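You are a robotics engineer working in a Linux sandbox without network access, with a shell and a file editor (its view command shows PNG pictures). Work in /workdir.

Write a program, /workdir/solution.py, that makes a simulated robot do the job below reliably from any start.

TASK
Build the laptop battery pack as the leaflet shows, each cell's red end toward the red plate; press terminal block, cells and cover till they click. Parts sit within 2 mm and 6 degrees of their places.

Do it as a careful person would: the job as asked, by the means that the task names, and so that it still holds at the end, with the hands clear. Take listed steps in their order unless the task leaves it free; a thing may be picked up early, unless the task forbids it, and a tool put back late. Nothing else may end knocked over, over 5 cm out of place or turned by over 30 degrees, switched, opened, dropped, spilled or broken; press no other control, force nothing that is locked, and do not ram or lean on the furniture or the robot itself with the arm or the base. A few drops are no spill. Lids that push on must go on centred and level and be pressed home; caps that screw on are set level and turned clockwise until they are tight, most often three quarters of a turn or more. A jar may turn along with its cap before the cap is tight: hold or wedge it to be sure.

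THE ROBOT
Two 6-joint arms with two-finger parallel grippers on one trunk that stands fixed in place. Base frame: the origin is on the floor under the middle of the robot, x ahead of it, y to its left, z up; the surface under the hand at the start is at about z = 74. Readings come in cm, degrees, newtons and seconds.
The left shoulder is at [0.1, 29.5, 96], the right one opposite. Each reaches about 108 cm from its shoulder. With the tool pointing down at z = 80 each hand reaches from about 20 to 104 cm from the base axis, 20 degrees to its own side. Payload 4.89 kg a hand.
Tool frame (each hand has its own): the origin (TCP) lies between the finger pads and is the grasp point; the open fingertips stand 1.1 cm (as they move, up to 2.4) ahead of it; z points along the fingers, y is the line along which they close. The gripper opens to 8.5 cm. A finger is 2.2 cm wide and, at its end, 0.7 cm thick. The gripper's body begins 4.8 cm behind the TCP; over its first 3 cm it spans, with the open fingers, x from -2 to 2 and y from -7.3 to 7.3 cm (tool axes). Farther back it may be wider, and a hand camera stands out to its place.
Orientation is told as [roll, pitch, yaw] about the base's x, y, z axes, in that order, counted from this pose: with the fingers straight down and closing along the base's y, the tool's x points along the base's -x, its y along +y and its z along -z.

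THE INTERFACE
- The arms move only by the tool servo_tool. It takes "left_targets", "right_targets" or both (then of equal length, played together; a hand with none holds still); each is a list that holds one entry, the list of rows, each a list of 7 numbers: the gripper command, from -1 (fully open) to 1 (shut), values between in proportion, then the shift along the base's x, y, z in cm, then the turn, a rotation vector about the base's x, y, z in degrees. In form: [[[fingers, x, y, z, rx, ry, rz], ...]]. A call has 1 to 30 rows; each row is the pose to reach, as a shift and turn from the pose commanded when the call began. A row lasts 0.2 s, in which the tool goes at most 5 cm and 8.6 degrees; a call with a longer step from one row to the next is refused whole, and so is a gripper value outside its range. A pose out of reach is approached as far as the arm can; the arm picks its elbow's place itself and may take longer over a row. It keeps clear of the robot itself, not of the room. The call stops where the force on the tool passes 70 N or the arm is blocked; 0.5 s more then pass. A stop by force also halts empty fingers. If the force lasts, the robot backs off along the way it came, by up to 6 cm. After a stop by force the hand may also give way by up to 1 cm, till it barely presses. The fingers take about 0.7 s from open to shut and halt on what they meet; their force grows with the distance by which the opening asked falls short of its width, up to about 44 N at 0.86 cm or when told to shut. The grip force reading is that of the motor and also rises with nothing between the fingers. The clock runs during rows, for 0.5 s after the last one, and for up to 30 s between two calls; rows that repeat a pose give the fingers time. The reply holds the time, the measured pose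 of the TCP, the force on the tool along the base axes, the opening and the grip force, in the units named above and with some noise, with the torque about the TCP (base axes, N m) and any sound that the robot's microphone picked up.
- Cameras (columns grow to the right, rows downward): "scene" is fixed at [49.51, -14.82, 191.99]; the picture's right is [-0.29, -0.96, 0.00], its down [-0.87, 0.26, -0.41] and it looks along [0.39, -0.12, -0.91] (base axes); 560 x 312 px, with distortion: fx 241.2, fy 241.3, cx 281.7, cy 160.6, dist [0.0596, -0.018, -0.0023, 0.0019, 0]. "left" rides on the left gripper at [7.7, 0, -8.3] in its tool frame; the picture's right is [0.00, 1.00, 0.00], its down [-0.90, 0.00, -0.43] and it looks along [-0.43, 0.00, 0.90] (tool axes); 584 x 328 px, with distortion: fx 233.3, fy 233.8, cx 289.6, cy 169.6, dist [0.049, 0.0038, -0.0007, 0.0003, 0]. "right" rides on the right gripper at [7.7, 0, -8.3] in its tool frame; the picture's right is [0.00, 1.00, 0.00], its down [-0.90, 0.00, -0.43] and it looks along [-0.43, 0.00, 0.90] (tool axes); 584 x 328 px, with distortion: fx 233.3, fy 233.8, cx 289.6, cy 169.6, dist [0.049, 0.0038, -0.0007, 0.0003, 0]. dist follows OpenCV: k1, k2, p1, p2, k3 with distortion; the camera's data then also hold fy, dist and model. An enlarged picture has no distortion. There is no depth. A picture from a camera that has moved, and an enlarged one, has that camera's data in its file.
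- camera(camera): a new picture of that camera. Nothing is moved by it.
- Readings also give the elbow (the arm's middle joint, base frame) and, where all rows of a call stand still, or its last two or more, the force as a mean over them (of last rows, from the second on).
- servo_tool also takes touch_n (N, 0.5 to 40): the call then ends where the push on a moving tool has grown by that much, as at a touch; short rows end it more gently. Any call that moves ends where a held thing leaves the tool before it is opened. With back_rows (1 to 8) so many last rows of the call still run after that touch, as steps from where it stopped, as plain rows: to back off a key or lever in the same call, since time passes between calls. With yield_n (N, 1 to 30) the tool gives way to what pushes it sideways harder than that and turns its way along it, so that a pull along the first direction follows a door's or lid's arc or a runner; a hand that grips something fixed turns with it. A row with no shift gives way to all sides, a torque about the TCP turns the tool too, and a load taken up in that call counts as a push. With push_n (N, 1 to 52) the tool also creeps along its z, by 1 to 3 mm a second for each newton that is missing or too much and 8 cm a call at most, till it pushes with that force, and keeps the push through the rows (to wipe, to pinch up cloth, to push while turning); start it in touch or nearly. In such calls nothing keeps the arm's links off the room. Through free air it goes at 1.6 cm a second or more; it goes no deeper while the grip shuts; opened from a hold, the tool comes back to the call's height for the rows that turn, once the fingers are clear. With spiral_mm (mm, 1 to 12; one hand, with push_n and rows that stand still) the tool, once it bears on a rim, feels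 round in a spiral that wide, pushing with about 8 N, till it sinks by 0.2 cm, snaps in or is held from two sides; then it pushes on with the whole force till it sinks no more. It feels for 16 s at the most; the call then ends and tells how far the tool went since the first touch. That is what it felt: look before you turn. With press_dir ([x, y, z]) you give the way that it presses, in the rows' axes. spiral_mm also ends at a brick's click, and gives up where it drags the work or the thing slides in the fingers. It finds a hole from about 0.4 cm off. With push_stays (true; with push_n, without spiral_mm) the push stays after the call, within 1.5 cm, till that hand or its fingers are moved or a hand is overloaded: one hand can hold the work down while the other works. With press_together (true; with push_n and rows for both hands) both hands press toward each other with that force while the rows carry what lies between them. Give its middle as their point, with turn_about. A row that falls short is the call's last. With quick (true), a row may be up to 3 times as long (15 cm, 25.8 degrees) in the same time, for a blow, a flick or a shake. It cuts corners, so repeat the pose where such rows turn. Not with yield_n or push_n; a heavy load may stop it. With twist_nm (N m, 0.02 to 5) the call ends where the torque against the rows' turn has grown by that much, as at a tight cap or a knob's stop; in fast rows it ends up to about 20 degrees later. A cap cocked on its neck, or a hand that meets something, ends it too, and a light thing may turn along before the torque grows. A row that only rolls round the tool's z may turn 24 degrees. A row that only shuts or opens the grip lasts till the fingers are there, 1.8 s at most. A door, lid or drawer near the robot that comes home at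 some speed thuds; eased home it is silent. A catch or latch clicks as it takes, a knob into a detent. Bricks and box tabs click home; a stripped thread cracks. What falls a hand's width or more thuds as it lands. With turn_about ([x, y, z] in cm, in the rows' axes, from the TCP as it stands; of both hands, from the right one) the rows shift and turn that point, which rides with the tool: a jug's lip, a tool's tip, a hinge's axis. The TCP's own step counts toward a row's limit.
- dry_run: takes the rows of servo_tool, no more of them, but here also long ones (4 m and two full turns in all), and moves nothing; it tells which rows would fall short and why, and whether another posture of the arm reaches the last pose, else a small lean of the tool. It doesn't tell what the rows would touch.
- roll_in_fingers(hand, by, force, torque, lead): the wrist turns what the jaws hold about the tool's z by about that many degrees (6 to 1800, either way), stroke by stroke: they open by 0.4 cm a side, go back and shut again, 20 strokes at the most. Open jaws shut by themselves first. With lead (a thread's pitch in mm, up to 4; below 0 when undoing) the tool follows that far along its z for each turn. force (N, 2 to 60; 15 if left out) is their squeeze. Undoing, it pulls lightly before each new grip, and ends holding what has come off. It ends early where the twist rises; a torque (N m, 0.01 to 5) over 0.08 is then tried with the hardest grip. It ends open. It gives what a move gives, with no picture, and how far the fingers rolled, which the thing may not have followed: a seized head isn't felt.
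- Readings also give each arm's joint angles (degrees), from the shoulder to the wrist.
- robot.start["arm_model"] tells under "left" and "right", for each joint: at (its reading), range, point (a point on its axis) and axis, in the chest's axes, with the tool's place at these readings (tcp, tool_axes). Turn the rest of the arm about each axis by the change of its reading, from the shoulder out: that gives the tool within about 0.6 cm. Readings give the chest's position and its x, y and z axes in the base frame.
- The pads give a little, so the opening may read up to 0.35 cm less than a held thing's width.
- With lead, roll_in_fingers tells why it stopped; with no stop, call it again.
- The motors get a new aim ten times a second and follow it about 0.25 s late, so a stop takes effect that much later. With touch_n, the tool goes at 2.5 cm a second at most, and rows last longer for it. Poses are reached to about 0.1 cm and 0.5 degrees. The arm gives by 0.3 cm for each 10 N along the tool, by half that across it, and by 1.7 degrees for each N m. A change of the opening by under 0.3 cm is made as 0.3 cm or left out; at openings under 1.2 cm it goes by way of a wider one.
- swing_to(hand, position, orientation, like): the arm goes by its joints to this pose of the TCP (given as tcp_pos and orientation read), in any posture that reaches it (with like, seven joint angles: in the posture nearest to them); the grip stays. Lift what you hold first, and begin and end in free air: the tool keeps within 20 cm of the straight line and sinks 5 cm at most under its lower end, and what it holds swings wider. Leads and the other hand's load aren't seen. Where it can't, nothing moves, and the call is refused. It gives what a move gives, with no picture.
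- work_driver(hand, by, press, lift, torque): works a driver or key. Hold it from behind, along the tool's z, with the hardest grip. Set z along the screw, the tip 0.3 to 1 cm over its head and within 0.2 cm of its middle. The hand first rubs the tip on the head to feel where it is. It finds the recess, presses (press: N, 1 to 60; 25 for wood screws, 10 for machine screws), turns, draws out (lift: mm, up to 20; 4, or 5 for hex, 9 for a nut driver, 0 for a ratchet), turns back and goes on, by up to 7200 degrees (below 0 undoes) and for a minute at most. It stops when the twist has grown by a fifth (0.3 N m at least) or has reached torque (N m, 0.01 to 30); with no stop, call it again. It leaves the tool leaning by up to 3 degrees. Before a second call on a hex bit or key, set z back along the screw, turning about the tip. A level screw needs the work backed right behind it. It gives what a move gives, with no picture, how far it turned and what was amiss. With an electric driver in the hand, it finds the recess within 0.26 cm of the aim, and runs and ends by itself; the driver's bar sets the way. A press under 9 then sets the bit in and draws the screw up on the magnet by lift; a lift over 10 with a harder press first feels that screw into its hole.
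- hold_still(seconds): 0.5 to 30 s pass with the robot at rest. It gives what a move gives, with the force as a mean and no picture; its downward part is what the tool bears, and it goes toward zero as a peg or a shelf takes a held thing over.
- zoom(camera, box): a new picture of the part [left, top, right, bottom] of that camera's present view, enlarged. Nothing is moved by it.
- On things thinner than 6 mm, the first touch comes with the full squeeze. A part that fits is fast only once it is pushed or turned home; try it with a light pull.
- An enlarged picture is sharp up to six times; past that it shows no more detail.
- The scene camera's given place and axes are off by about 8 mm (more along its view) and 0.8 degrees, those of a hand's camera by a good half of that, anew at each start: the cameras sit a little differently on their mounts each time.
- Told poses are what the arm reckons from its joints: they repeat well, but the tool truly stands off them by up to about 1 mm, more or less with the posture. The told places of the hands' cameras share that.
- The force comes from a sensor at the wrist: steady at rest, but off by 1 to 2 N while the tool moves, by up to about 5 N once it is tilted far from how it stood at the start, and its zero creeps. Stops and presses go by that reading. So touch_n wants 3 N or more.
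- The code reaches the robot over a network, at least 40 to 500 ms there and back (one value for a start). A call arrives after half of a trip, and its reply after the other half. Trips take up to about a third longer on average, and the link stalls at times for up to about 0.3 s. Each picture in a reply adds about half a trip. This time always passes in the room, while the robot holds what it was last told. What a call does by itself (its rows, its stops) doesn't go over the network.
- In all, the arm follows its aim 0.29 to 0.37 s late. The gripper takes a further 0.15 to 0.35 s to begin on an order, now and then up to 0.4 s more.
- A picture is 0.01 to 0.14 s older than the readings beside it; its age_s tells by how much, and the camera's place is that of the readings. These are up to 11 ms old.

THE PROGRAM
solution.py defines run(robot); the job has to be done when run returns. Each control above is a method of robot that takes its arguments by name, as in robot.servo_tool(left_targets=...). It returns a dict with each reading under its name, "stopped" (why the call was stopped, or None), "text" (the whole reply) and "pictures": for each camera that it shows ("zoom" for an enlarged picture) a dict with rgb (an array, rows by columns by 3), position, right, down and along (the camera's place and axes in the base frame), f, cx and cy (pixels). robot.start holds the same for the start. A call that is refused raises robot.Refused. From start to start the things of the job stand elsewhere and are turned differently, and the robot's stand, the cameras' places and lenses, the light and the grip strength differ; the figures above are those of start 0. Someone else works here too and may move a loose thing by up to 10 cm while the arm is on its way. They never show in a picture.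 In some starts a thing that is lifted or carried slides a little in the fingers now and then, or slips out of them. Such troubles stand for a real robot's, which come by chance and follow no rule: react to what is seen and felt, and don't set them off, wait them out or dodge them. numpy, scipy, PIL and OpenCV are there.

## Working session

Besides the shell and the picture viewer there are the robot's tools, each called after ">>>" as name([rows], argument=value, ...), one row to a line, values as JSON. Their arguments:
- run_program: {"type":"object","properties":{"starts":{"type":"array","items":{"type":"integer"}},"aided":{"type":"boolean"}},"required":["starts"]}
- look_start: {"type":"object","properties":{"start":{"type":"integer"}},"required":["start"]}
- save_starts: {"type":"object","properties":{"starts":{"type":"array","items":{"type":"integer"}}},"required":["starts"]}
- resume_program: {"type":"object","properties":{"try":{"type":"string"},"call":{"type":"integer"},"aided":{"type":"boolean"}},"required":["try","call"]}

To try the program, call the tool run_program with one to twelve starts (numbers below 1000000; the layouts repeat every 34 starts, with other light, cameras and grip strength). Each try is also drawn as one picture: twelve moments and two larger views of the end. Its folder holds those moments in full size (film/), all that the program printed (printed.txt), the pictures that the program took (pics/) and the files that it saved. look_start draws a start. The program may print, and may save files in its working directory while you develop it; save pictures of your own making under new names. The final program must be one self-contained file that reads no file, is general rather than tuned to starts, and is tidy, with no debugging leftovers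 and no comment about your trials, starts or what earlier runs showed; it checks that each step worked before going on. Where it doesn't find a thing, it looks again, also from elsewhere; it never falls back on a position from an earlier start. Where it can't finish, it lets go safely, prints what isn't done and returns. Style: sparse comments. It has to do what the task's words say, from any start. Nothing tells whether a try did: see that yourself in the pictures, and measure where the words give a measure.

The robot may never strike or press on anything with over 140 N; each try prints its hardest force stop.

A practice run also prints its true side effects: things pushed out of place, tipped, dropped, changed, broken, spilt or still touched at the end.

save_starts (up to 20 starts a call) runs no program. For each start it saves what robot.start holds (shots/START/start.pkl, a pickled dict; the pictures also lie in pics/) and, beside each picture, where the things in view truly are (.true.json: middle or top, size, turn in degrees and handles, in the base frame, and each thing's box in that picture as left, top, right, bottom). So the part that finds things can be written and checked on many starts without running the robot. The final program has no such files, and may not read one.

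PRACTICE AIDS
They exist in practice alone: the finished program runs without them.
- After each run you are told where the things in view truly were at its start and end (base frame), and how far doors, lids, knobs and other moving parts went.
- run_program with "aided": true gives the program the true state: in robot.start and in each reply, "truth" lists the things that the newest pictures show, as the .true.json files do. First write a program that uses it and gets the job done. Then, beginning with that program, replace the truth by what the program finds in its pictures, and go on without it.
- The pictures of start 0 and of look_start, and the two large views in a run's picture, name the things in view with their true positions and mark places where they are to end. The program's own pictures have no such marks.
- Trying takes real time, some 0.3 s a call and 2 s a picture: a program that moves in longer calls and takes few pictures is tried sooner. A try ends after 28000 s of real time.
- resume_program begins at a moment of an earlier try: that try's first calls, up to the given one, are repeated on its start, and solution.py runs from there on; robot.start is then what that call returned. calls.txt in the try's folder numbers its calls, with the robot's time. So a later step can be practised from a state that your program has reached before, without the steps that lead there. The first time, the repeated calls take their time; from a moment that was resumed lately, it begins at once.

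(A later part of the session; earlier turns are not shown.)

```bash
cd /workdir && cat dev/p2_see.py
```

```text
# ---------------------------------------------------------------- seeing the parts

CELL_RADIUS, CELL_BAND = 0.91, 2.22
LABEL = [(-9.5, -2.0), (3.5, -2.0), (3.5, 2.0), (-9.5, 2.0)]
ARROW = [(9.0, -1.0), (11.4, 0.0), (9.0, 1.0)]


class Part:
    """A part's own frame: at its middle, x along it (toward a cell's red end, the cover's arrow), z up."""

    def __init__(self, name, paint, size):
        self.name, self.paint, self.half = name, paint, np.array(size) / 2

    def box(self, margin=0.0):
        x, y, z = self.half + margin
        return corners(x, y, -z, z)


RED, BLUE, LINK = (Part(name, paint, (4.18, 0.34, 1.7)) for name, paint in (
    ("plus plate", "red"), ("minus plate", "blue"), ("link plate", "yellow")))
BOARD = Part("protection board", "green", (11.0, 0.18, 1.7))
BLOCK = Part("terminal block", "pale", (2.6, 1.3, 1.5))
CELL = Part("cell", "teal", (6.5, 2 * CELL_RADIUS, 2 * CELL_RADIUS))
COVER = Part("cover", "dark", (24.8, 5.6, 1.2))


def ramp(value, zero, one):
    return np.clip((value - zero) / (one - zero), 0, 1)


def likeness(rgb, paint):
    """0 to 1: how well the colours go with a paint, whatever the shade."""
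    r, g, b = np.moveaxis(rgb + 6, -1, 0)
    cool, warm = (g - r) / (g + r), (g - b) / (g + b)
    if paint == "red":
        return ramp(cool, -0.19, -0.32)
    if paint == "yellow":
        return ramp(warm + 0.8 * cool, 0.125, 0.23) * ramp(cool, 0.03, -0.01) * ramp(cool, -0.25, -0.18)
    if paint == "blue":
        return ramp(warm, -0.07, -0.15) * ramp(b - r, 12, 25)
    if paint == "teal":
        return ramp(cool, 0.03, 0.16) * ramp(warm, -0.08, -0.02)
    if paint == "green":
        return ramp(cool, 0.02, 0.08) * ramp(warm, 0.0, 0.05)
    if paint == "bright":
        return b / 150
    if paint == "pale":
        return 2.5 * np.log(b)
    grey = ramp(np.abs(r - b) / (r + b), 0.19, 0.1) * ramp(np.abs(cool), 0.1, 0.06)
    return grey * ramp(g, *{"white": (90, 200), "dark": (180, 120)}[paint])


def segment(paint, a, b, inner, crease=False):
    """Edge samples: (paint on the inner side, is it a crease, points, tangents, steps toward that side)."""
    a, b = np.array(a, float), np.array(b, float)
    length = np.linalg.norm(b - a)
    n = int(np.clip(length / 0.4 + 3, 4, 16))
    points = a + (b - a) * np.linspace(0, 1, n + 2)[1:-1, None]
    return paint, crease, points, np.tile(unit(b - a), (n, 1)), np.tile(unit(inner - (a + b) / 2), (n, 1))


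def arc(paint, x, radius, first, last, axial, radial):
    angle = np.linspace(first, last, 11)[1:-1]
    out = np.c_[0 * angle, np.cos(angle), np.sin(angle)]
    return paint, False, out * radius + (x, 0, 0), np.cross((1, 0, 0), out), out * radial + (axial, 0, 0)


def polygon(paint, points):
    points = np.array(points, float)
    return [segment(paint, a, b, points.mean(0)) for a, b in zip(points, np.roll(points, -1, 0))]


def box_outline(part, eye, creases=True, bevel=0.03):
    edges = []
    for a in range(3):
        b, c = (a + 1) % 3, (a + 2) % 3
        for sb, sc in ((-1, -1), (-1, 1), (1, -1), (1, 1)):
            sign = np.zeros(3)
            sign[[b, c]] = sb, sc
            facing = int((sign * eye > part.half).sum())
            if facing == 1 or facing == 2 and creases:
                middle, along = sign * (part.half - bevel), np.eye(3)[a]
                out = unit(np.cross(along, eye - middle)) if facing == 1 else unit(sign)
                out *= np.sign(out @ sign)
                middle = middle + bevel * out
                reach = along * part.half
                edges.append(segment(part.paint, middle - reach, middle + reach, middle - sign, facing == 2))
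    return edges


def cell_outline(eye):
    length, radius = CELL.half[0], CELL_RADIUS
    front = np.arctan2(eye[2], eye[1])
    spread = np.arccos(min(radius / np.hypot(*eye[1:]), 1.0))
    edges = [arc("red", CELL_BAND, radius, front - spread, front + spread, 1, 0)]
    for angle in (front - spread, front + spread):
        rim = np.array([0, np.cos(angle), np.sin(angle)]) * radius
        for paint, first, last in (("teal", -length, CELL_BAND - 0.1), ("red", CELL_BAND, length - 0.1)):
            edges.append(segment(paint, rim + (first, 0, 0), rim + (last, 0, 0), ((first + last) / 2, 0, 0)))
    for paint, end, cap in (("teal", -1, 0.7), ("red", 1, 0.755)):
        if end * eye[0] > length:
            edges.append(arc(paint, end * length, cap, front - spread, front + spread, 0, 1))
        else:
            edges.append(arc(paint, end * (length - 0.055), radius - 0.02, front - spread, front + spread, -end, 0))
    return edges


def outline(part, eye):
    """The edges of a part that show from this point of its own frame."""
    if part is CELL:
        return cell_outline(eye)
    edges = box_outline(part, eye, creases=part is not COVER)
    z = part.half[2]
    if part is COVER and eye[2] > z:
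        edges += polygon("white", [(*p, z) for p in LABEL]) + polygon("white", [(*p, z) for p in ARROW])
    return edges


def find_edges(view, part, pose, reach):
    """Searches across each edge of the model. Gives the points in plain view, the normals of the
    planes from the camera through the edges found there, and how much each one counts (0: none found)."""
    edges = outline(part, pose.inv() @ view.camera.p)
    points, tangents, inward = (np.concatenate([e[k] for e in edges]) for k in (2, 3, 4))
    paints, creases = (np.concatenate([[e[k]] * len(e[2]) for e in edges]) for k in (0, 1))
    uv = view.project(pose @ points)
    along = unit(view.project(pose @ (points + 0.01 * tangents)) - uv)
    across = along[:, ::-1] * (1, -1)
    across *= np.where(((view.project(pose @ (points + 0.01 * inward)) - uv) * across).sum(1) > 0, -1, 1)[:, None]
    scale = view.f / np.linalg.norm(pose @ points - view.camera.p, axis=1)
    step = np.maximum(reach * scale / 16, 0.7)[:, None]
    index = np.arange(-20, 21)
    rgb, seen = view.sample(uv[:, None] + (step * index)[..., None] * across[:, None])
    like = np.zeros(seen.shape)
    for paint in set(paints):
        like[paints == paint] = likeness(rgb[paints == paint], paint)

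    def shifted(values, k):
        return values[:, 4 + k:37 + k]

    inner, outer = (sum(shifted(like, side * k) for k in (2, 3, 4)) / 3 for side in (-1, 1))
    slope = np.pad(np.linalg.norm(rgb[:, 2:] - rgb[:, :-2], axis=2), ((0, 0), (1, 1)))
    before, here, after = (shifted(slope, k) for k in (-1, 0, 1))
    fits = np.where(creases[:, None], np.minimum(inner, outer), inner - outer)
    if part is BLOCK:
        fits = np.minimum(np.abs(inner - outer), 1)
    usable = shifted(seen, -3) & shifted(seen, 3) & (here >= before) & (here > after) & (fits > 0.25) & (here > 4)
    offset = step * index[4:-4] / scale[:, None]
    score = usable * fits * np.sqrt(here) * np.exp(-0.8 * (offset / reach) ** 2)
    rows, best = np.arange(len(uv)), score.argmax(1)
    fine = 0.5 * (before - after)[rows, best] / np.minimum((before - 2 * here + after)[rows, best], -1e-6)
    found = uv + step * (best - 16 + np.clip(fine, -1, 1))[:, None] * across
    normals = unit(np.cross(view.rays(found), view.rays(found + along)))
    counts = (score[rows, best] > 1e-3) * np.where(creases, 0.4, 1.0)
    keep = (seen[:, 20] | (counts > 0)) & ((counts > 0) | ~creases)
    return points[keep], normals[keep], counts[keep]


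def track(part, pose, views, slack, reaches=(0.5, 0.25, 0.12), axes=None):
    """Fits the part's edges to the views. slack: how far it may be off along and about the axes
    (level ones by default). Gives the pose and the share of its edges that were found there."""
    axes = at(yaw=pose.yaw).R if axes is None else axes
    stiffness = 0.03 / (np.array(slack, float) * np.repeat([1, np.pi / 180], 3))
    start, change, share = pose, np.zeros(6), 0.0
    for reach in reaches:
        found = [(*find_edges(view, part, pose, reach), view.camera.p) for view in views]
        points, normals, counts = (np.concatenate([f[k] for f in found]) for k in range(3))
        eyes = np.concatenate([np.tile(f[3], (len(f[0]), 1)) for f in found])
        if (counts > 0).sum() < 4:
            return pose, 0.0
        for softness in (0.6, 0.4, 0.25, 0.25):
            miss = ((pose @ points - eyes) * normals).sum(1)
            weight = np.sqrt(counts) / (1 + (miss / (softness * reach)) ** 2)
            rows = np.c_[normals @ axes, np.cross(points @ pose.R.T, normals) @ axes] * weight[:, None]
            firm = stiffness * max(1.0, reach / 0.25)
            change += np.linalg.lstsq(np.r_[rows, np.diag(firm)], -np.r_[miss * weight, firm * change], rcond=None)[0]
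            pose = Pose(start.p + axes @ change[:3], turned(np.degrees(axes @ change[3:])) @ start.R)
        miss = ((pose @ points - eyes) * normals).sum(1)
        share = float(((counts > 0) & (np.abs(miss) < max(0.06, 0.3 * reach))).mean())
    return pose, share


def patterns(part):
    """How a part looks from above, as (roll, height of its top, tests).
    A test is a paint, rectangles (x, y, half x, half y) that have it, and such as have not."""
    x = part.half[0]
    if part is CELL:
        around = [(-3.9, 0, 0.4, 0.7), (2.9, 0, 0.4, 0.7), (0, -1.3, 2, 0.1), (0, 1.3, 2, 0.1)]
        return [(0, 1.2, [("teal", [(-0.5, 0, 2.6, 0.7)], around), ("red", [(2.7, 0, 0.35, 0.7)], [(1.4, 0, 0.3, 0.7)])])]
    if part is COVER:
        bare = [(6.2, 0, 2.3, 2.4), (-11, 0, 1.1, 2.4)]
        return [(0, 1.2, [("white", [(-3, 0, 6.3, 1.8), (9.7, 0, 0.6, 0.5)], bare),
                          ("dark", bare, [(0, -3.9, x, 0.4), (0, 3.9, x, 0.4)])])]
    if part is BLOCK:
        return [(0, 1.4, [("bright", [(side * 0.95, 0, 0.25, 0.5)], [(side * 1.9, 0, 0.2, 0.6)]) for side in (-1, 1)]
                 + [("bright", [(0, side * 0.25, 1.2, 0.3)], [(0, side * 1.3, 1.3, 0.2)]) for side in (-1, 1)])]
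    stretches = [(k * x * 0.38, x * 0.17) for k in range(-2, 3)]
    on_edge = [(part.paint, [(at_x, 0, half, 0.15)], [(at_x, side * 1.3, half, 0.9) for side in (-1, 1)])
               for at_x, half in stretches]
    flat = [(part.paint, [(at_x, side * 0.7, half, 0.12)], [(at_x, side * 1.5, half, 0.3)])
            for at_x, half in stretches[::2] for side in (-1, 1)]
    return [(0, 1.5, on_edge), (90, 0.4, flat)]


def mosaic(views, frame, half_x, half_y, scale):
    """The frame's plane, each spot from the camera that looks most squarely on it; its points; which are seen."""
    points = frame @ plane_grid(half_x, half_y, scale)
    picture, nearest = np.zeros(points.shape, np.float32), np.full(points.shape[:2], np.inf)
    for view in views:
        rgb, seen = view.sample(view.project(points))
        distance = np.linalg.norm(points - view.camera.p, axis=2)
        better = seen & (distance < nearest)
        picture[better], nearest[better] = rgb[better], distance[better]
    seen = nearest < np.inf
    picture[~seen] = np.median(picture[seen], axis=0)
    return picture, points, seen


def spot(part, views, frame, half_x, half_y):
    """Rough poses of such parts over an area of the bench, as (score, pose), the best first."""
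    scale, yaw_step = (4, 4) if part is COVER else (7, 4 if part is BOARD else 10)
    size = part.half[0] + 1.3
    best = yaws = rolls = 0.0
    for roll, height, tests in patterns(part):
        rgb, points, _ = mosaic(views, frame.raised(height), half_x, half_y, scale)
        layers = {colour: np.float32(likeness(rgb, colour)) for colour, _, _ in tests}
        for yaw in range(0, 360 if part in (CELL, COVER) else 180, yaw_step):
            score = 1.0
            for colour, *groups in tests:
                has, has_not = (paint(size, size, scale, [(*box, 1) for box in group], yaw) for group in groups)
                kernel = has / has.sum() - has_not / has_not.sum()
                score = score * np.maximum(cv2.filter2D(layers[colour], -1, kernel, borderType=cv2.BORDER_CONSTANT), 0)
            score = score ** (1 / len(tests)) * (1.3 if roll else 1.0)
            yaws, rolls = np.where(score > best, yaw, yaws), np.where(score > best, roll, rolls)
            best = np.maximum(best, score)
    found = []
    while best.max() > 0.2 and len(found) < 14:
        i = np.unravel_index(best.argmax(), best.shape)
        level = at(*points[i][:2], frame.p[2], frame.yaw + yaws[i])
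        pose = level @ at(roll=rolls[i])
        found.append((float(best[i]), pose.raised(frame.p[2] - lowest(part, pose))))
        extent = np.abs(at(roll=rolls[i]).R @ part.half)[:2]
        best[(np.abs(level.inv() @ points)[..., :2] < extent * (1.2, 1) + 0.6).all(2)] = 0
    return found


def upright(part, pose):
    """Of the poses in which the part looks the same, the one whose z is the most nearly up."""
    if part is CELL:
        return at(*pose.p, pose.yaw, -np.degrees(np.arcsin(np.clip(pose.R[2, 0], -1, 1))))
    if part not in (BLOCK, COVER) and pose.R[2, 2] < 0:
        return pose @ at(roll=180)
    return pose


def contacts_agree(views, pose):
    """-1 to 1: whether the block shows its striped contacts where this pose puts them, and only there."""
    x, y, z = BLOCK.half
    along = np.arange(-1.05, 1.05, 0.03)
    strips = [((0, k * y / 2, side * z), (0, 0, side), side > 0 > k) for side in (-1, 1) for k in (-1, 1)]
    strips += [((0, side * y, k * z / 2), (0, side, 0), side < 0 < k) for side in (-1, 1) for k in (-1, 1)]
    total = 0.0
    for view in views:
        for middle, normal, striped in strips:
            rgb, seen = view.sample(view.project(pose @ (middle + along[None, :, None] * (1, 0, 0))))
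            if seen.all() and unit(pose.inv() @ view.camera.p) @ normal > 0.25:
                blue = rgb[0, :, 2] + 6
                ripple = abs((blue - blue.mean()) @ np.exp(2j * np.pi * along / 0.3)) / blue.sum()
                shown = ramp(ripple, 0.03, 0.08)
                total += 2 * shown - 1 if striped else -shown
    return float(np.clip(total / len(views), -1, 1))


def lowest(part, pose):
    """The height of the part's lowest point."""
    if part is CELL:
        return pose.p[2] - CELL_RADIUS - abs(pose.R[2, 0]) * CELL.half[0]
    return (pose @ part.box())[:, 2].min()


def attitudes(part):
    """How a part may lie, as (yaw, pitch, roll, height over the bench): at rest on a face, and propped up."""
    if part is CELL:
        return [(0, 0, 0, 0), (0, 0, 0, 0.5)], [(0, pitch, 0, lift) for pitch in (0, -15, 15) for lift in (0.2, 0.8, 1.6, 2.3)]
    if part is COVER:
        return [(0, 0, 0, 0)], [(0, pitch, roll, lift) for pitch, roll in ((0, 0), (0, -15), (0, 15), (-5, 0), (5, 0))
                                for lift in (0.3, 1.3, 2.3)]
    if part is BLOCK:
        ways = [(yaw, 0, roll) for roll in (0, 90, 180, 270) for yaw in (0, 180)]
        ways += [(yaw, pitch, 0) for pitch in (90, -90) for yaw in (0, 90, 180, 270)]
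        return [(*way, 0) for way in ways], [(*way, lift) for way in ways for lift in (0.6, 1.4)]
    slopes = (0, -8, 8) if part is BOARD else (0, -25, 25)
    return ([(0, 0, 0, 0.5), (0, 0, 90, 0), (0, 0, 0, 0)],
            [(0, pitch, roll, lift) for pitch in slopes for roll in (0, 90, 45, -45) for lift in (0, 0.6, 1.4, 2.3)])


def agreement(part, pose, views):
    """The share of the part's edges that the views show in this pose."""
    return track(part, pose, views, (0.03, 0.03, 0.03, 0.5, 0.5, 0.5), (0.12,))[1]


def recognise(part, views, rough, bench_z):
    """The part's pose, however it lies, and how well it agrees with the views."""
    def start_from(yaw, pitch, roll, lift):
        start = at(0, 0, 0, rough.yaw + yaw, pitch, roll)
        z = bench_z + lift - lowest(part, start)
        return Pose(eye + (rough.p - eye) * (z - eye[2]) / (rough.p[2] - eye[2]), start.R)

    def fitted(start, slack, doubt, reaches=(0.9, 0.5, 0.25)):
        pose, share = track(part, start, views, slack, reaches)
        if share < 0.3:
            return share - 1, pose
        pose, share = track(part, upright(part, pose), views, np.array(slack) / 2, (0.25, 0.12))
        share -= doubt + 0.5 * max(bench_z - 0.15 - lowest(part, pose), 0)
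        return share + (0.2 * contacts_agree(views, pose) if part is BLOCK else 0), pose

    eye, (resting, propped) = views[-1].camera.p, attitudes(part)
    fits = [fitted(start_from(*way), (1, 1, 0.05, 0.5, 0.5, 15), 0.0) for way in resting]
    fits.append(fitted(rough, (0.4, 0.4, 0.3, 8, 8, 8), 0.04, (0.4,)))
    if max(fit[0] for fit in fits) < 0.8:
        fits += [fitted(start_from(*way), (1, 1, 0.4, 15, 10, 15), 0.08) for way in propped]
    share, pose = max(fits, key=lambda fit: fit[0])
    return upright(part, pose), share
```

```bash
cd /workdir && sed -n 1,330p dev/p3_work.py
```

```text
# ---------------------------------------------------------------- choosing a hold

BITE = {CELL: 1.16, COVER: 0.95, BLOCK: 0.45}
AXES = np.r_[np.eye(3), -np.eye(3)]


class Hold:
    """A way to take a part, in the part's own frame. The z of face is the side that is to be up afterwards,
    its y the line of the jaws. use: "fit" it, "stand" it on edge with the other hand, or set it "aside"."""

    def __init__(self, grip, face, width, slack, use):
        self.grip, self.face, self.width, self.use = grip, face, width, use
        self.opening = max(width + slack, 1.25)

    def centred(self, held):
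        """The part's pose in the grip frame once the jaws have centred and squared it."""
        return Pose(held.p * (1, 0, 1), turned(swing(held.R @ self.face.R[:, 1], (0, 1, 0))) @ held.R)


def holds(part, pose):
    """Yields (effort, hold) for the ways to take a part that lies so."""
    for up, across, slack in product(AXES, AXES, (1.4, 0.6)):
        if (pose.R @ up)[2] < 0.55 or up @ across:
            continue
        face = Pose((0, 0, 0), np.c_[np.cross(across, up), across, up])
        length, width, height = 2 * np.abs(face.R.T @ part.half)
        if width > 7:
            continue
        tips, tight = at(z=tip_depth(width)), 0.5 * (slack < 1)
        proper = up[2] > 0 and across[0 if part is BLOCK else 1] != 0
        shifts = np.array([0, -0.5, 0.5, -1, 1]) * max(0.5, length * 0.17)
        rolls = (0, -3, 3, -6, 6) if part is COVER else (0,)
        for shift, lean, roll in product(shifts, (0, -10, 10, -25, 25), rolls):
            bite = min(BITE.get(part, 0.7), height - 0.05) - 1.1 * abs(np.sin(np.radians(lean)))
            grip = face @ at(shift, 0, height / 2 - bite, 0, lean, roll) @ tips
            use = "aside"
            if proper and abs(lean) <= 10 and (part is not BLOCK or shift == lean == 0):
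                use = "fit"
            elif height < 0.5 and across[2] and lean == 0 and length / 2 - shift > 2.6:
                use = "stand"
            effort = 6 * (1 - up[2]) + 6 * (use == "aside") + 0.3 * abs(shift) + 0.06 * abs(lean) + 0.4 * abs(roll)
            yield effort + tight + 0.05 * (pose @ grip).tilt, Hold(grip, face, width, slack, use)
        if part is BLOCK:
            # Taken with the hand leaning one way and set down leaning the other, it rolls onto its next side.
            for lean in (55, -35):
                side, (sine, cosine) = np.sign(lean), np.abs(at(yaw=lean).R[1, :2])
                x, z = max(1.1 * cosine + 0.1, length - 0.75), max(1.1 * sine + 0.1, height - 0.75)
                grip = face @ at(side * (x - length / 2), 0, z - height / 2, 0, lean) @ tips
                after = face @ at(pitch=90 * side)
                yield 6 * (1 - after.R[2, 2]) + 7.5 + tight, Hold(grip, after, width, slack, "aside")


def surface(part):
    """Points all over a part, in its own frame."""
    if part is CELL:
        return np.array([(x, CELL_RADIUS * np.cos(a), CELL_RADIUS * np.sin(a))
                         for x in np.linspace(-1, 1, 18) * part.half[0] for a in np.radians(np.arange(0, 360, 20))])
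    points = np.array(list(product(*(np.linspace(-h, h, int(h / 0.2) + 2) for h in part.half))))
    return points[(np.abs(points) > part.half - 1e-6).any(1)]


def shell_surface():
    along, across = np.arange(-11.3, 13.4, 0.35), np.arange(-2.25, 3.3, 0.35)
    return np.array([(x, y, 0) for x in np.arange(-12.5, 14.6, 0.5) for y in np.arange(-3.2, 4.3, 0.5)]
                    + [(x, y, RIB_TOP) for x in along for y in (-2.25, 0, 2.25, 3.2)]
                    + [(x, y, RIB_TOP) for x in (-11.3, 13.3) for y in across]
                    + [(x, y, 1.5) for x in (-11.0, 13.0) for y in (-1.9, 2.85)])


def finger_corners(opening):
    boxes = [(low + high) / 2 + corners(1, 1, -1, 1) * (high - low) / 2 for low, high in finger_boxes(opening)]
    return np.concatenate([box * (1, side, 1) for box in boxes for side in (-1, 1)])


def room_for(grip, openings, cloud):
    """How near the fingers come to these points; below 0 where they would be in the way."""
    q = grip.inv() @ cloud
    q[:, 1] = np.abs(q[:, 1])
    room = 1.0
    for low, high in (box for opening in openings for box in finger_boxes(opening)):
        room = np.maximum(low - q, q - high).max(1).min(initial=room)
    return room


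# ---------------------------------------------------------------- the job

STEPS = [(RED, at(10.5, 0.05, 0.85, 90)), (BLUE, at(-10.5, 0.05, 0.85, 90)),
         (LINK, at(3.5, 0.05, 0.85, 90)), (LINK, at(-3.5, 0.05, 0.85, 90)),
         (BOARD, at(0, 2.65, 0.85)), (BLOCK, at(12.68, 0.475, 0.75, 90)),
         *((CELL, at(bay * PLATE_PITCH, row * ROW_Y, 0.92)) for row in (1, -1) for bay in (-1, 0, 1)),
         (COVER, at(*SHELL_MIDDLE, 1.45))]
PARTS = (COVER, CELL, RED, BLUE, LINK, BOARD, BLOCK)
CLICKING = (BLOCK, CELL, COVER)
CARRY_HEIGHT = 3.3
TURNING_ROOM = ((-22, -14), (28, 6))
MAP_SCALE = 4
PARKED = at(40, 38, 112)


class Missed(Exception):
    """A try that did not work out; it can be made again."""


def alike(part, pose):
    """The poses in which a part is as good as in this one."""
    return [pose] if part in CLICKING else [pose, pose @ at(yaw=180)]


def follow_marks(view, shell):
    """The shell's pose, brought up to date by those of its marks that the view shows."""
    rows, misses = [np.diag([0.2, 0.2, 3.0])], [np.zeros(3)]
    for point, ray in read_marks(view, shell):
        eye, way = shell.inv() @ view.camera.p, shell.R.T @ view.camera.R @ (*ray, 1)
        rows.append([[1, 0, -point[1]], [0, 1, point[0]]])
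        misses.append((eye - way * eye[2] / way[2] - point)[:2])
    x, y, turn = np.linalg.lstsq(np.concatenate(rows), np.concatenate(misses), rcond=None)[0]
    return shell @ at(x, y, 0, np.degrees(turn))


def in_hand(part, held, view):
    """The held part's pose in the grip frame, after whatever sliding the view shows."""
    grip, views = view.grip, [view.unmasked()]
    firm, share = track(part, grip @ held, views, (0.01, 0.05, 0.01, 0.1, 0.1, 0.3), (0.25, 0.12), grip.R)
    slid, better = track(part, firm, views, (0.6, 0.002, 0.6, 0.1, 12, 0.05), (0.9, 0.5, 0.25, 0.12), grip.R)
    return grip.inv() @ (slid if better > share + 0.12 and not slid.near(firm, 0.18, 2.5) else firm)


def lies_in(part, pose, seat):
    """Whether a part lies so near its seat that it needs no more than a press."""
    if part not in CLICKING:
        return any(pose.near(way, 0.17, 5) for way in alike(part, seat))
    off = seat.inv() @ pose
    return np.hypot(*off.p[:2]) < 0.3 and off.p[2] < 0.6 and np.linalg.norm(seat.turn_to(pose)) < 6


class Builder:
    def __init__(self, robot):
        self.hand, self.helper = Hand(robot, "right"), Hand(robot, "left")
        self.shell = self.leads = self.points = self.clutter = self.load = None
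        self.done, self.landed, self.bad_grips = [], [], []

    @property
    def bench_z(self):
        return self.shell.p[2] - FLOOR

    def inward(self, pose):
        """The pose, drawn in to where the hand can turn without its camera meeting anything."""
        x, y, z = self.shell.inv() @ pose.p
        return Pose(self.shell @ (*np.clip((x, y), *TURNING_ROOM), z), pose.R)

    def sticks_out(self, grip):
        """How far the camera stands beyond the open part of the bench; more where the arm comes near the room."""
        camera = (self.shell.inv() @ self.hand.camera_at(grip).p)[:2]
        x, y, z = (self.shell.inv() @ self.hand.limbs(grip)).T
        bench, wall, leaflet = 11 - z, x - 49, y - 11 - 0.7 * z
        shelf, left_side = np.min([x - 20, -19 - y, 24 - z], axis=0), np.min([-20 - x, y - 3, 20 - z], axis=0)
        return float(np.linalg.norm(camera - np.clip(camera, (-27, -22), (44, 12)))
                     + 12 * max(np.max([bench, wall, leaflet, shelf, left_side]), 0))

    def go(self, *poses, hand=None, **options):
        if (hand or self.hand).move(*poses, **options):
            raise Missed("the hand met something on its way")

    def travel(self, pose):
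        """Empty-handed: up, across and down."""
        hand = self.hand
        start = hand.commanded
        height = max(self.bench_z + 7, min(start.p[2], pose.p[2]))
        way = [p.raised(max(height - p.p[2], 0)) for p in (start, pose)]
        if abs(hand.numbers(pose)[5] - hand.aim[5]) > 25:
            way[1:1] = [self.inward(p) for p in way]
        self.go(*way, pose)

    def lift(self, height):
        self.hand.move(self.hand.commanded @ at(z=height), step=1.5)

    def outlook(self, point, distance):
        """A pose that looks down on a point, leaning out where that is far."""
        for pitch in range(14, -31, -4):
            grip = self.hand.facing(point, 0, pitch, distance)
            if self.hand.reaches(grip, 1.6):
                break
        return grip

    def survey(self, close=False):
        """Looks the bench over; notes where it is bare and, for each kind of part, where one seems to lie."""
        hand, views = self.hand, []
        hand.aim_fingers(1.4)
        columns, rows, distance = ((-22, -4, 14, 32), (-16, -4, 9), 27) if close else ((-17, 21), (-12, 9), 37)
        if (self.shell.inv() @ hand.pose.p)[0] > 0:
            columns = columns[::-1]
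        for k, x in enumerate(columns):
            for y in rows[::-1 if k % 2 else 1]:
                middle = at(*(self.shell @ (x, y, -FLOOR)))
                self.travel(self.outlook(middle @ (distance / 6, 0, 0), distance))
                views.append(hand.look(middle @ corners(0.38 * distance, 0.65 * distance)))
        area = (self.shell @ at(6, -1.5, -FLOOR), 38, 21.5)
        rgb, self.points, seen = mosaic(views, *area, MAP_SCALE)
        shade = np.log(cv2.blur(rgb, (3, 3)) + 6)
        shade -= np.median(shade, axis=(0, 1))
        self.clutter = np.float32(~seen | (np.ptp(shade, axis=2) > 0.13) | (np.abs(shade[..., 1]) > 0.4))
        self.clutter[self.beneath(self.shell @ at(*SHELL_MIDDLE), (13.5, 3.6))] = 3.0
        self.leads = {}
        for part in PARTS:
            found = spot(part, views, *area) if self.wanted(part) else []
            self.leads[part] = sorted(((score * self.likely(part, pose), pose) for score, pose in found), key=lambda lead: -lead[0])

    def beneath(self, pose, half):
        return (np.abs(pose.levelled().inv() @ self.points)[..., :2] < half).all(2)

    def likely(self, part, pose):
        """Discounts look-alikes and what is fitted already; of several, one that lies on the shell goes first."""
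        x, y, _ = self.shell.inv() @ pose.p
        if any(kind is part and np.hypot(x - seat.p[0], y - seat.p[1]) < 1.0 for kind, seat in self.done + self.landed):
            return 0.0
        on_shell = abs(x - SHELL_MIDDLE[0]) < 14.5 and abs(y - SHELL_MIDDLE[1]) < 3.6
        if part in (CELL, LINK) and on_shell:
            return 1.5
        other = COVER if part is BLOCK else CELL
        on_other = any(score > 0.7 and (np.abs(lead.inv() @ pose.p) < other.half + (0, 0, 9)).all()
                       for score, lead in self.leads.get(other, []))
        return 0.6 if y > 16.5 or on_other or part is BLOCK and on_shell else 1.0

    def wanted(self, part):
        """The seats for this kind of part that are still to be filled."""
        return [seat for kind, seat in STEPS if kind is part and (kind, seat) not in self.done]

    def obstacles(self, near, views):
        """Points on the shell and on the parts around this place."""
        cloud = [self.shell @ shell_surface()] + [self.shell @ seat @ surface(part) for part, seat in self.done + self.landed]
        for part in PARTS:
            for score, pose in self.leads[part][:len(self.wanted(part))]:
                if score > 0.5 and 0.7 < np.linalg.norm((pose.p - near)[:2]) < part.half[0] + 7:
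                    seen, share = track(part, pose, views, (0.5, 0.5, 0.4, 1, 3, 5)) if views else (pose, 0)
                    cloud.append((seen if share > 0.6 else pose) @ surface(part))
        cloud = np.concatenate(cloud)
        return cloud[np.linalg.norm(cloud - near, axis=1) < 11]

    def choose_hold(self, part, pose, views, stay=False):
        """The easiest hold that the arm reaches and that leaves the fingers room."""
        hand, options = self.hand, []
        for effort, hold in holds(part, pose):
            grip = pose @ hold.grip
            rise = max(self.bench_z + 0.06 - (grip @ finger_corners(hold.width))[:, 2].min(), 0)
            grip = grip.raised(rise)
            hold.grip = pose.inv() @ grip
            if hand.reaches(grip, 0.5) and hand.reaches(grip @ at(z=3.5), 0.3):
                effort += (4 * rise + 0.25 * self.sticks_out(grip) + 0.006 * abs(grip.yaw)
                           + (stay and not hand.pose.near(grip, 6, 15))
                           + 5 * sum(grip.near(bad, 0.3, 5) for bad in self.bad_grips))
                options.append((effort, hold))
        if not options:
            raise Missed(f"the {part.name} is out of reach")
        cloud, best = self.obstacles(pose.p, views), (np.inf, None)
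        for effort, hold in sorted(options, key=lambda option: option[0]):
            if effort > best[0]:
                break
            room = room_for(pose @ hold.grip, (hold.opening, hold.width), cloud)
            effort += 6 * max(0.25 - room, 0) + 10 * (room < 0)
            if effort < best[0]:
                best = (effort, hold)
        return best[1]

    def examine(self, part, pose):
        """Looks at a part from one side or two; gives the views, its pose and how well they agree."""
        hand, views = self.hand, []
        grip = min((at(*pose.p[:2], self.bench_z + 10.5, pose.yaw + turn) for turn in (0, 180)),
                   key=lambda g: 0.01 * abs(g.yaw) + self.sticks_out(g))
        side = 1 if (grip.inv() @ self.shell.p)[1] > 0 else -1
        second = grip @ at(2, -8 * side, 0)
        hand.aim_fingers(1.4)
        for station in (grip @ at(2, 9 * side, 0), second if self.sticks_out(second) < 6 else grip @ at(2, 16 * side, -1)):
            self.travel(hand.within_reach(station))
            views.append(hand.look(pose @ part.box(2.0)))
            seen, share = recognise(part, views, pose, self.bench_z)
            if share < 0.25 or share > 0.8 and part in CLICKING and seen.tilt < 5 and lowest(part, seen) < self.bench_z + 0.25:
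                break
        return views, seen, share

    def approach(self, part, pose):
        """Gives the part's pose and a hold on it, from just above it. One that has fallen into a seat is left there."""
        hand = self.hand
        sides, pose, share = self.examine(part, pose)
        views = sides
        for _ in range(4):
            if share < (0.65 if part is BLOCK else 0.5) or agreement(part, pose, views[-1:]) < 0.3:
                break
            for seat in self.wanted(part):
                if lies_in(part, pose, self.shell @ seat):
                    self.landed.append((part, seat))
                    return None
            hold = self.choose_hold(part, pose, views, stay=views != sides)
            above = pose @ hold.grip @ at(z=3.5)
            hand.aim_fingers(hold.opening)
            if views != sides and hand.pose.near(above, 1.5, 15):
                return pose, hold
            self.travel(above)
            views = sides + [hand.look(pose @ part.box(2.0 if part is CELL else 1.2))]
            pose, share = recognise(part, views, pose, self.bench_z)
        return None

    def find(self, part, seat):
        for search, tries in (("known", 1), ("wide", 2), ("wide", 3), ("close", 6), ("close", 6)):
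            if search != "known":
                self.survey(search == "close")
            for _ in range(tries):
                found = None
                if (part, seat) not in self.landed and self.leads and self.leads[part] and self.leads[part][0][0] > 0:
                    found = self.approach(part, self.leads[part].pop(0)[1])
                if found or (part, seat) in self.landed:
                    return found
        raise Failed(f"the {part.name} was not found")

    def take(self, part, pose, hold):
        """Grips the part and lifts it; gives its pose in the grip frame."""
        hand, grip = self.hand, pose @ hold.grip
        flat = part not in CLICKING and abs(hold.face.R[1, 2]) > 0.5
        hand.follow_reading()
        self.go(grip @ at(z=2.0))
        if hand.touch(grip @ at(z=-0.3 * flat), 4.0, 0.3) and flat:
            hand.press(3.0)
        if hand.pose.near(grip, 0.3 + 0.1 * flat, 3):
            if hand.grasp(hold.width, flat * (hold.width - 0.45)):
                held = hold.centred(hand.pose.inv() @ pose)
                self.load = (part, held, hold)
                if not hand.touch(hand.commanded @ at(z=1.2), 15.0, 0.4):
                    if lowest(part, pose) < self.bench_z + 0.25 and pose.tilt < 3:
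                        self.clutter[self.beneath(pose, part.half[:2] + 1.0)] = 0.0
```

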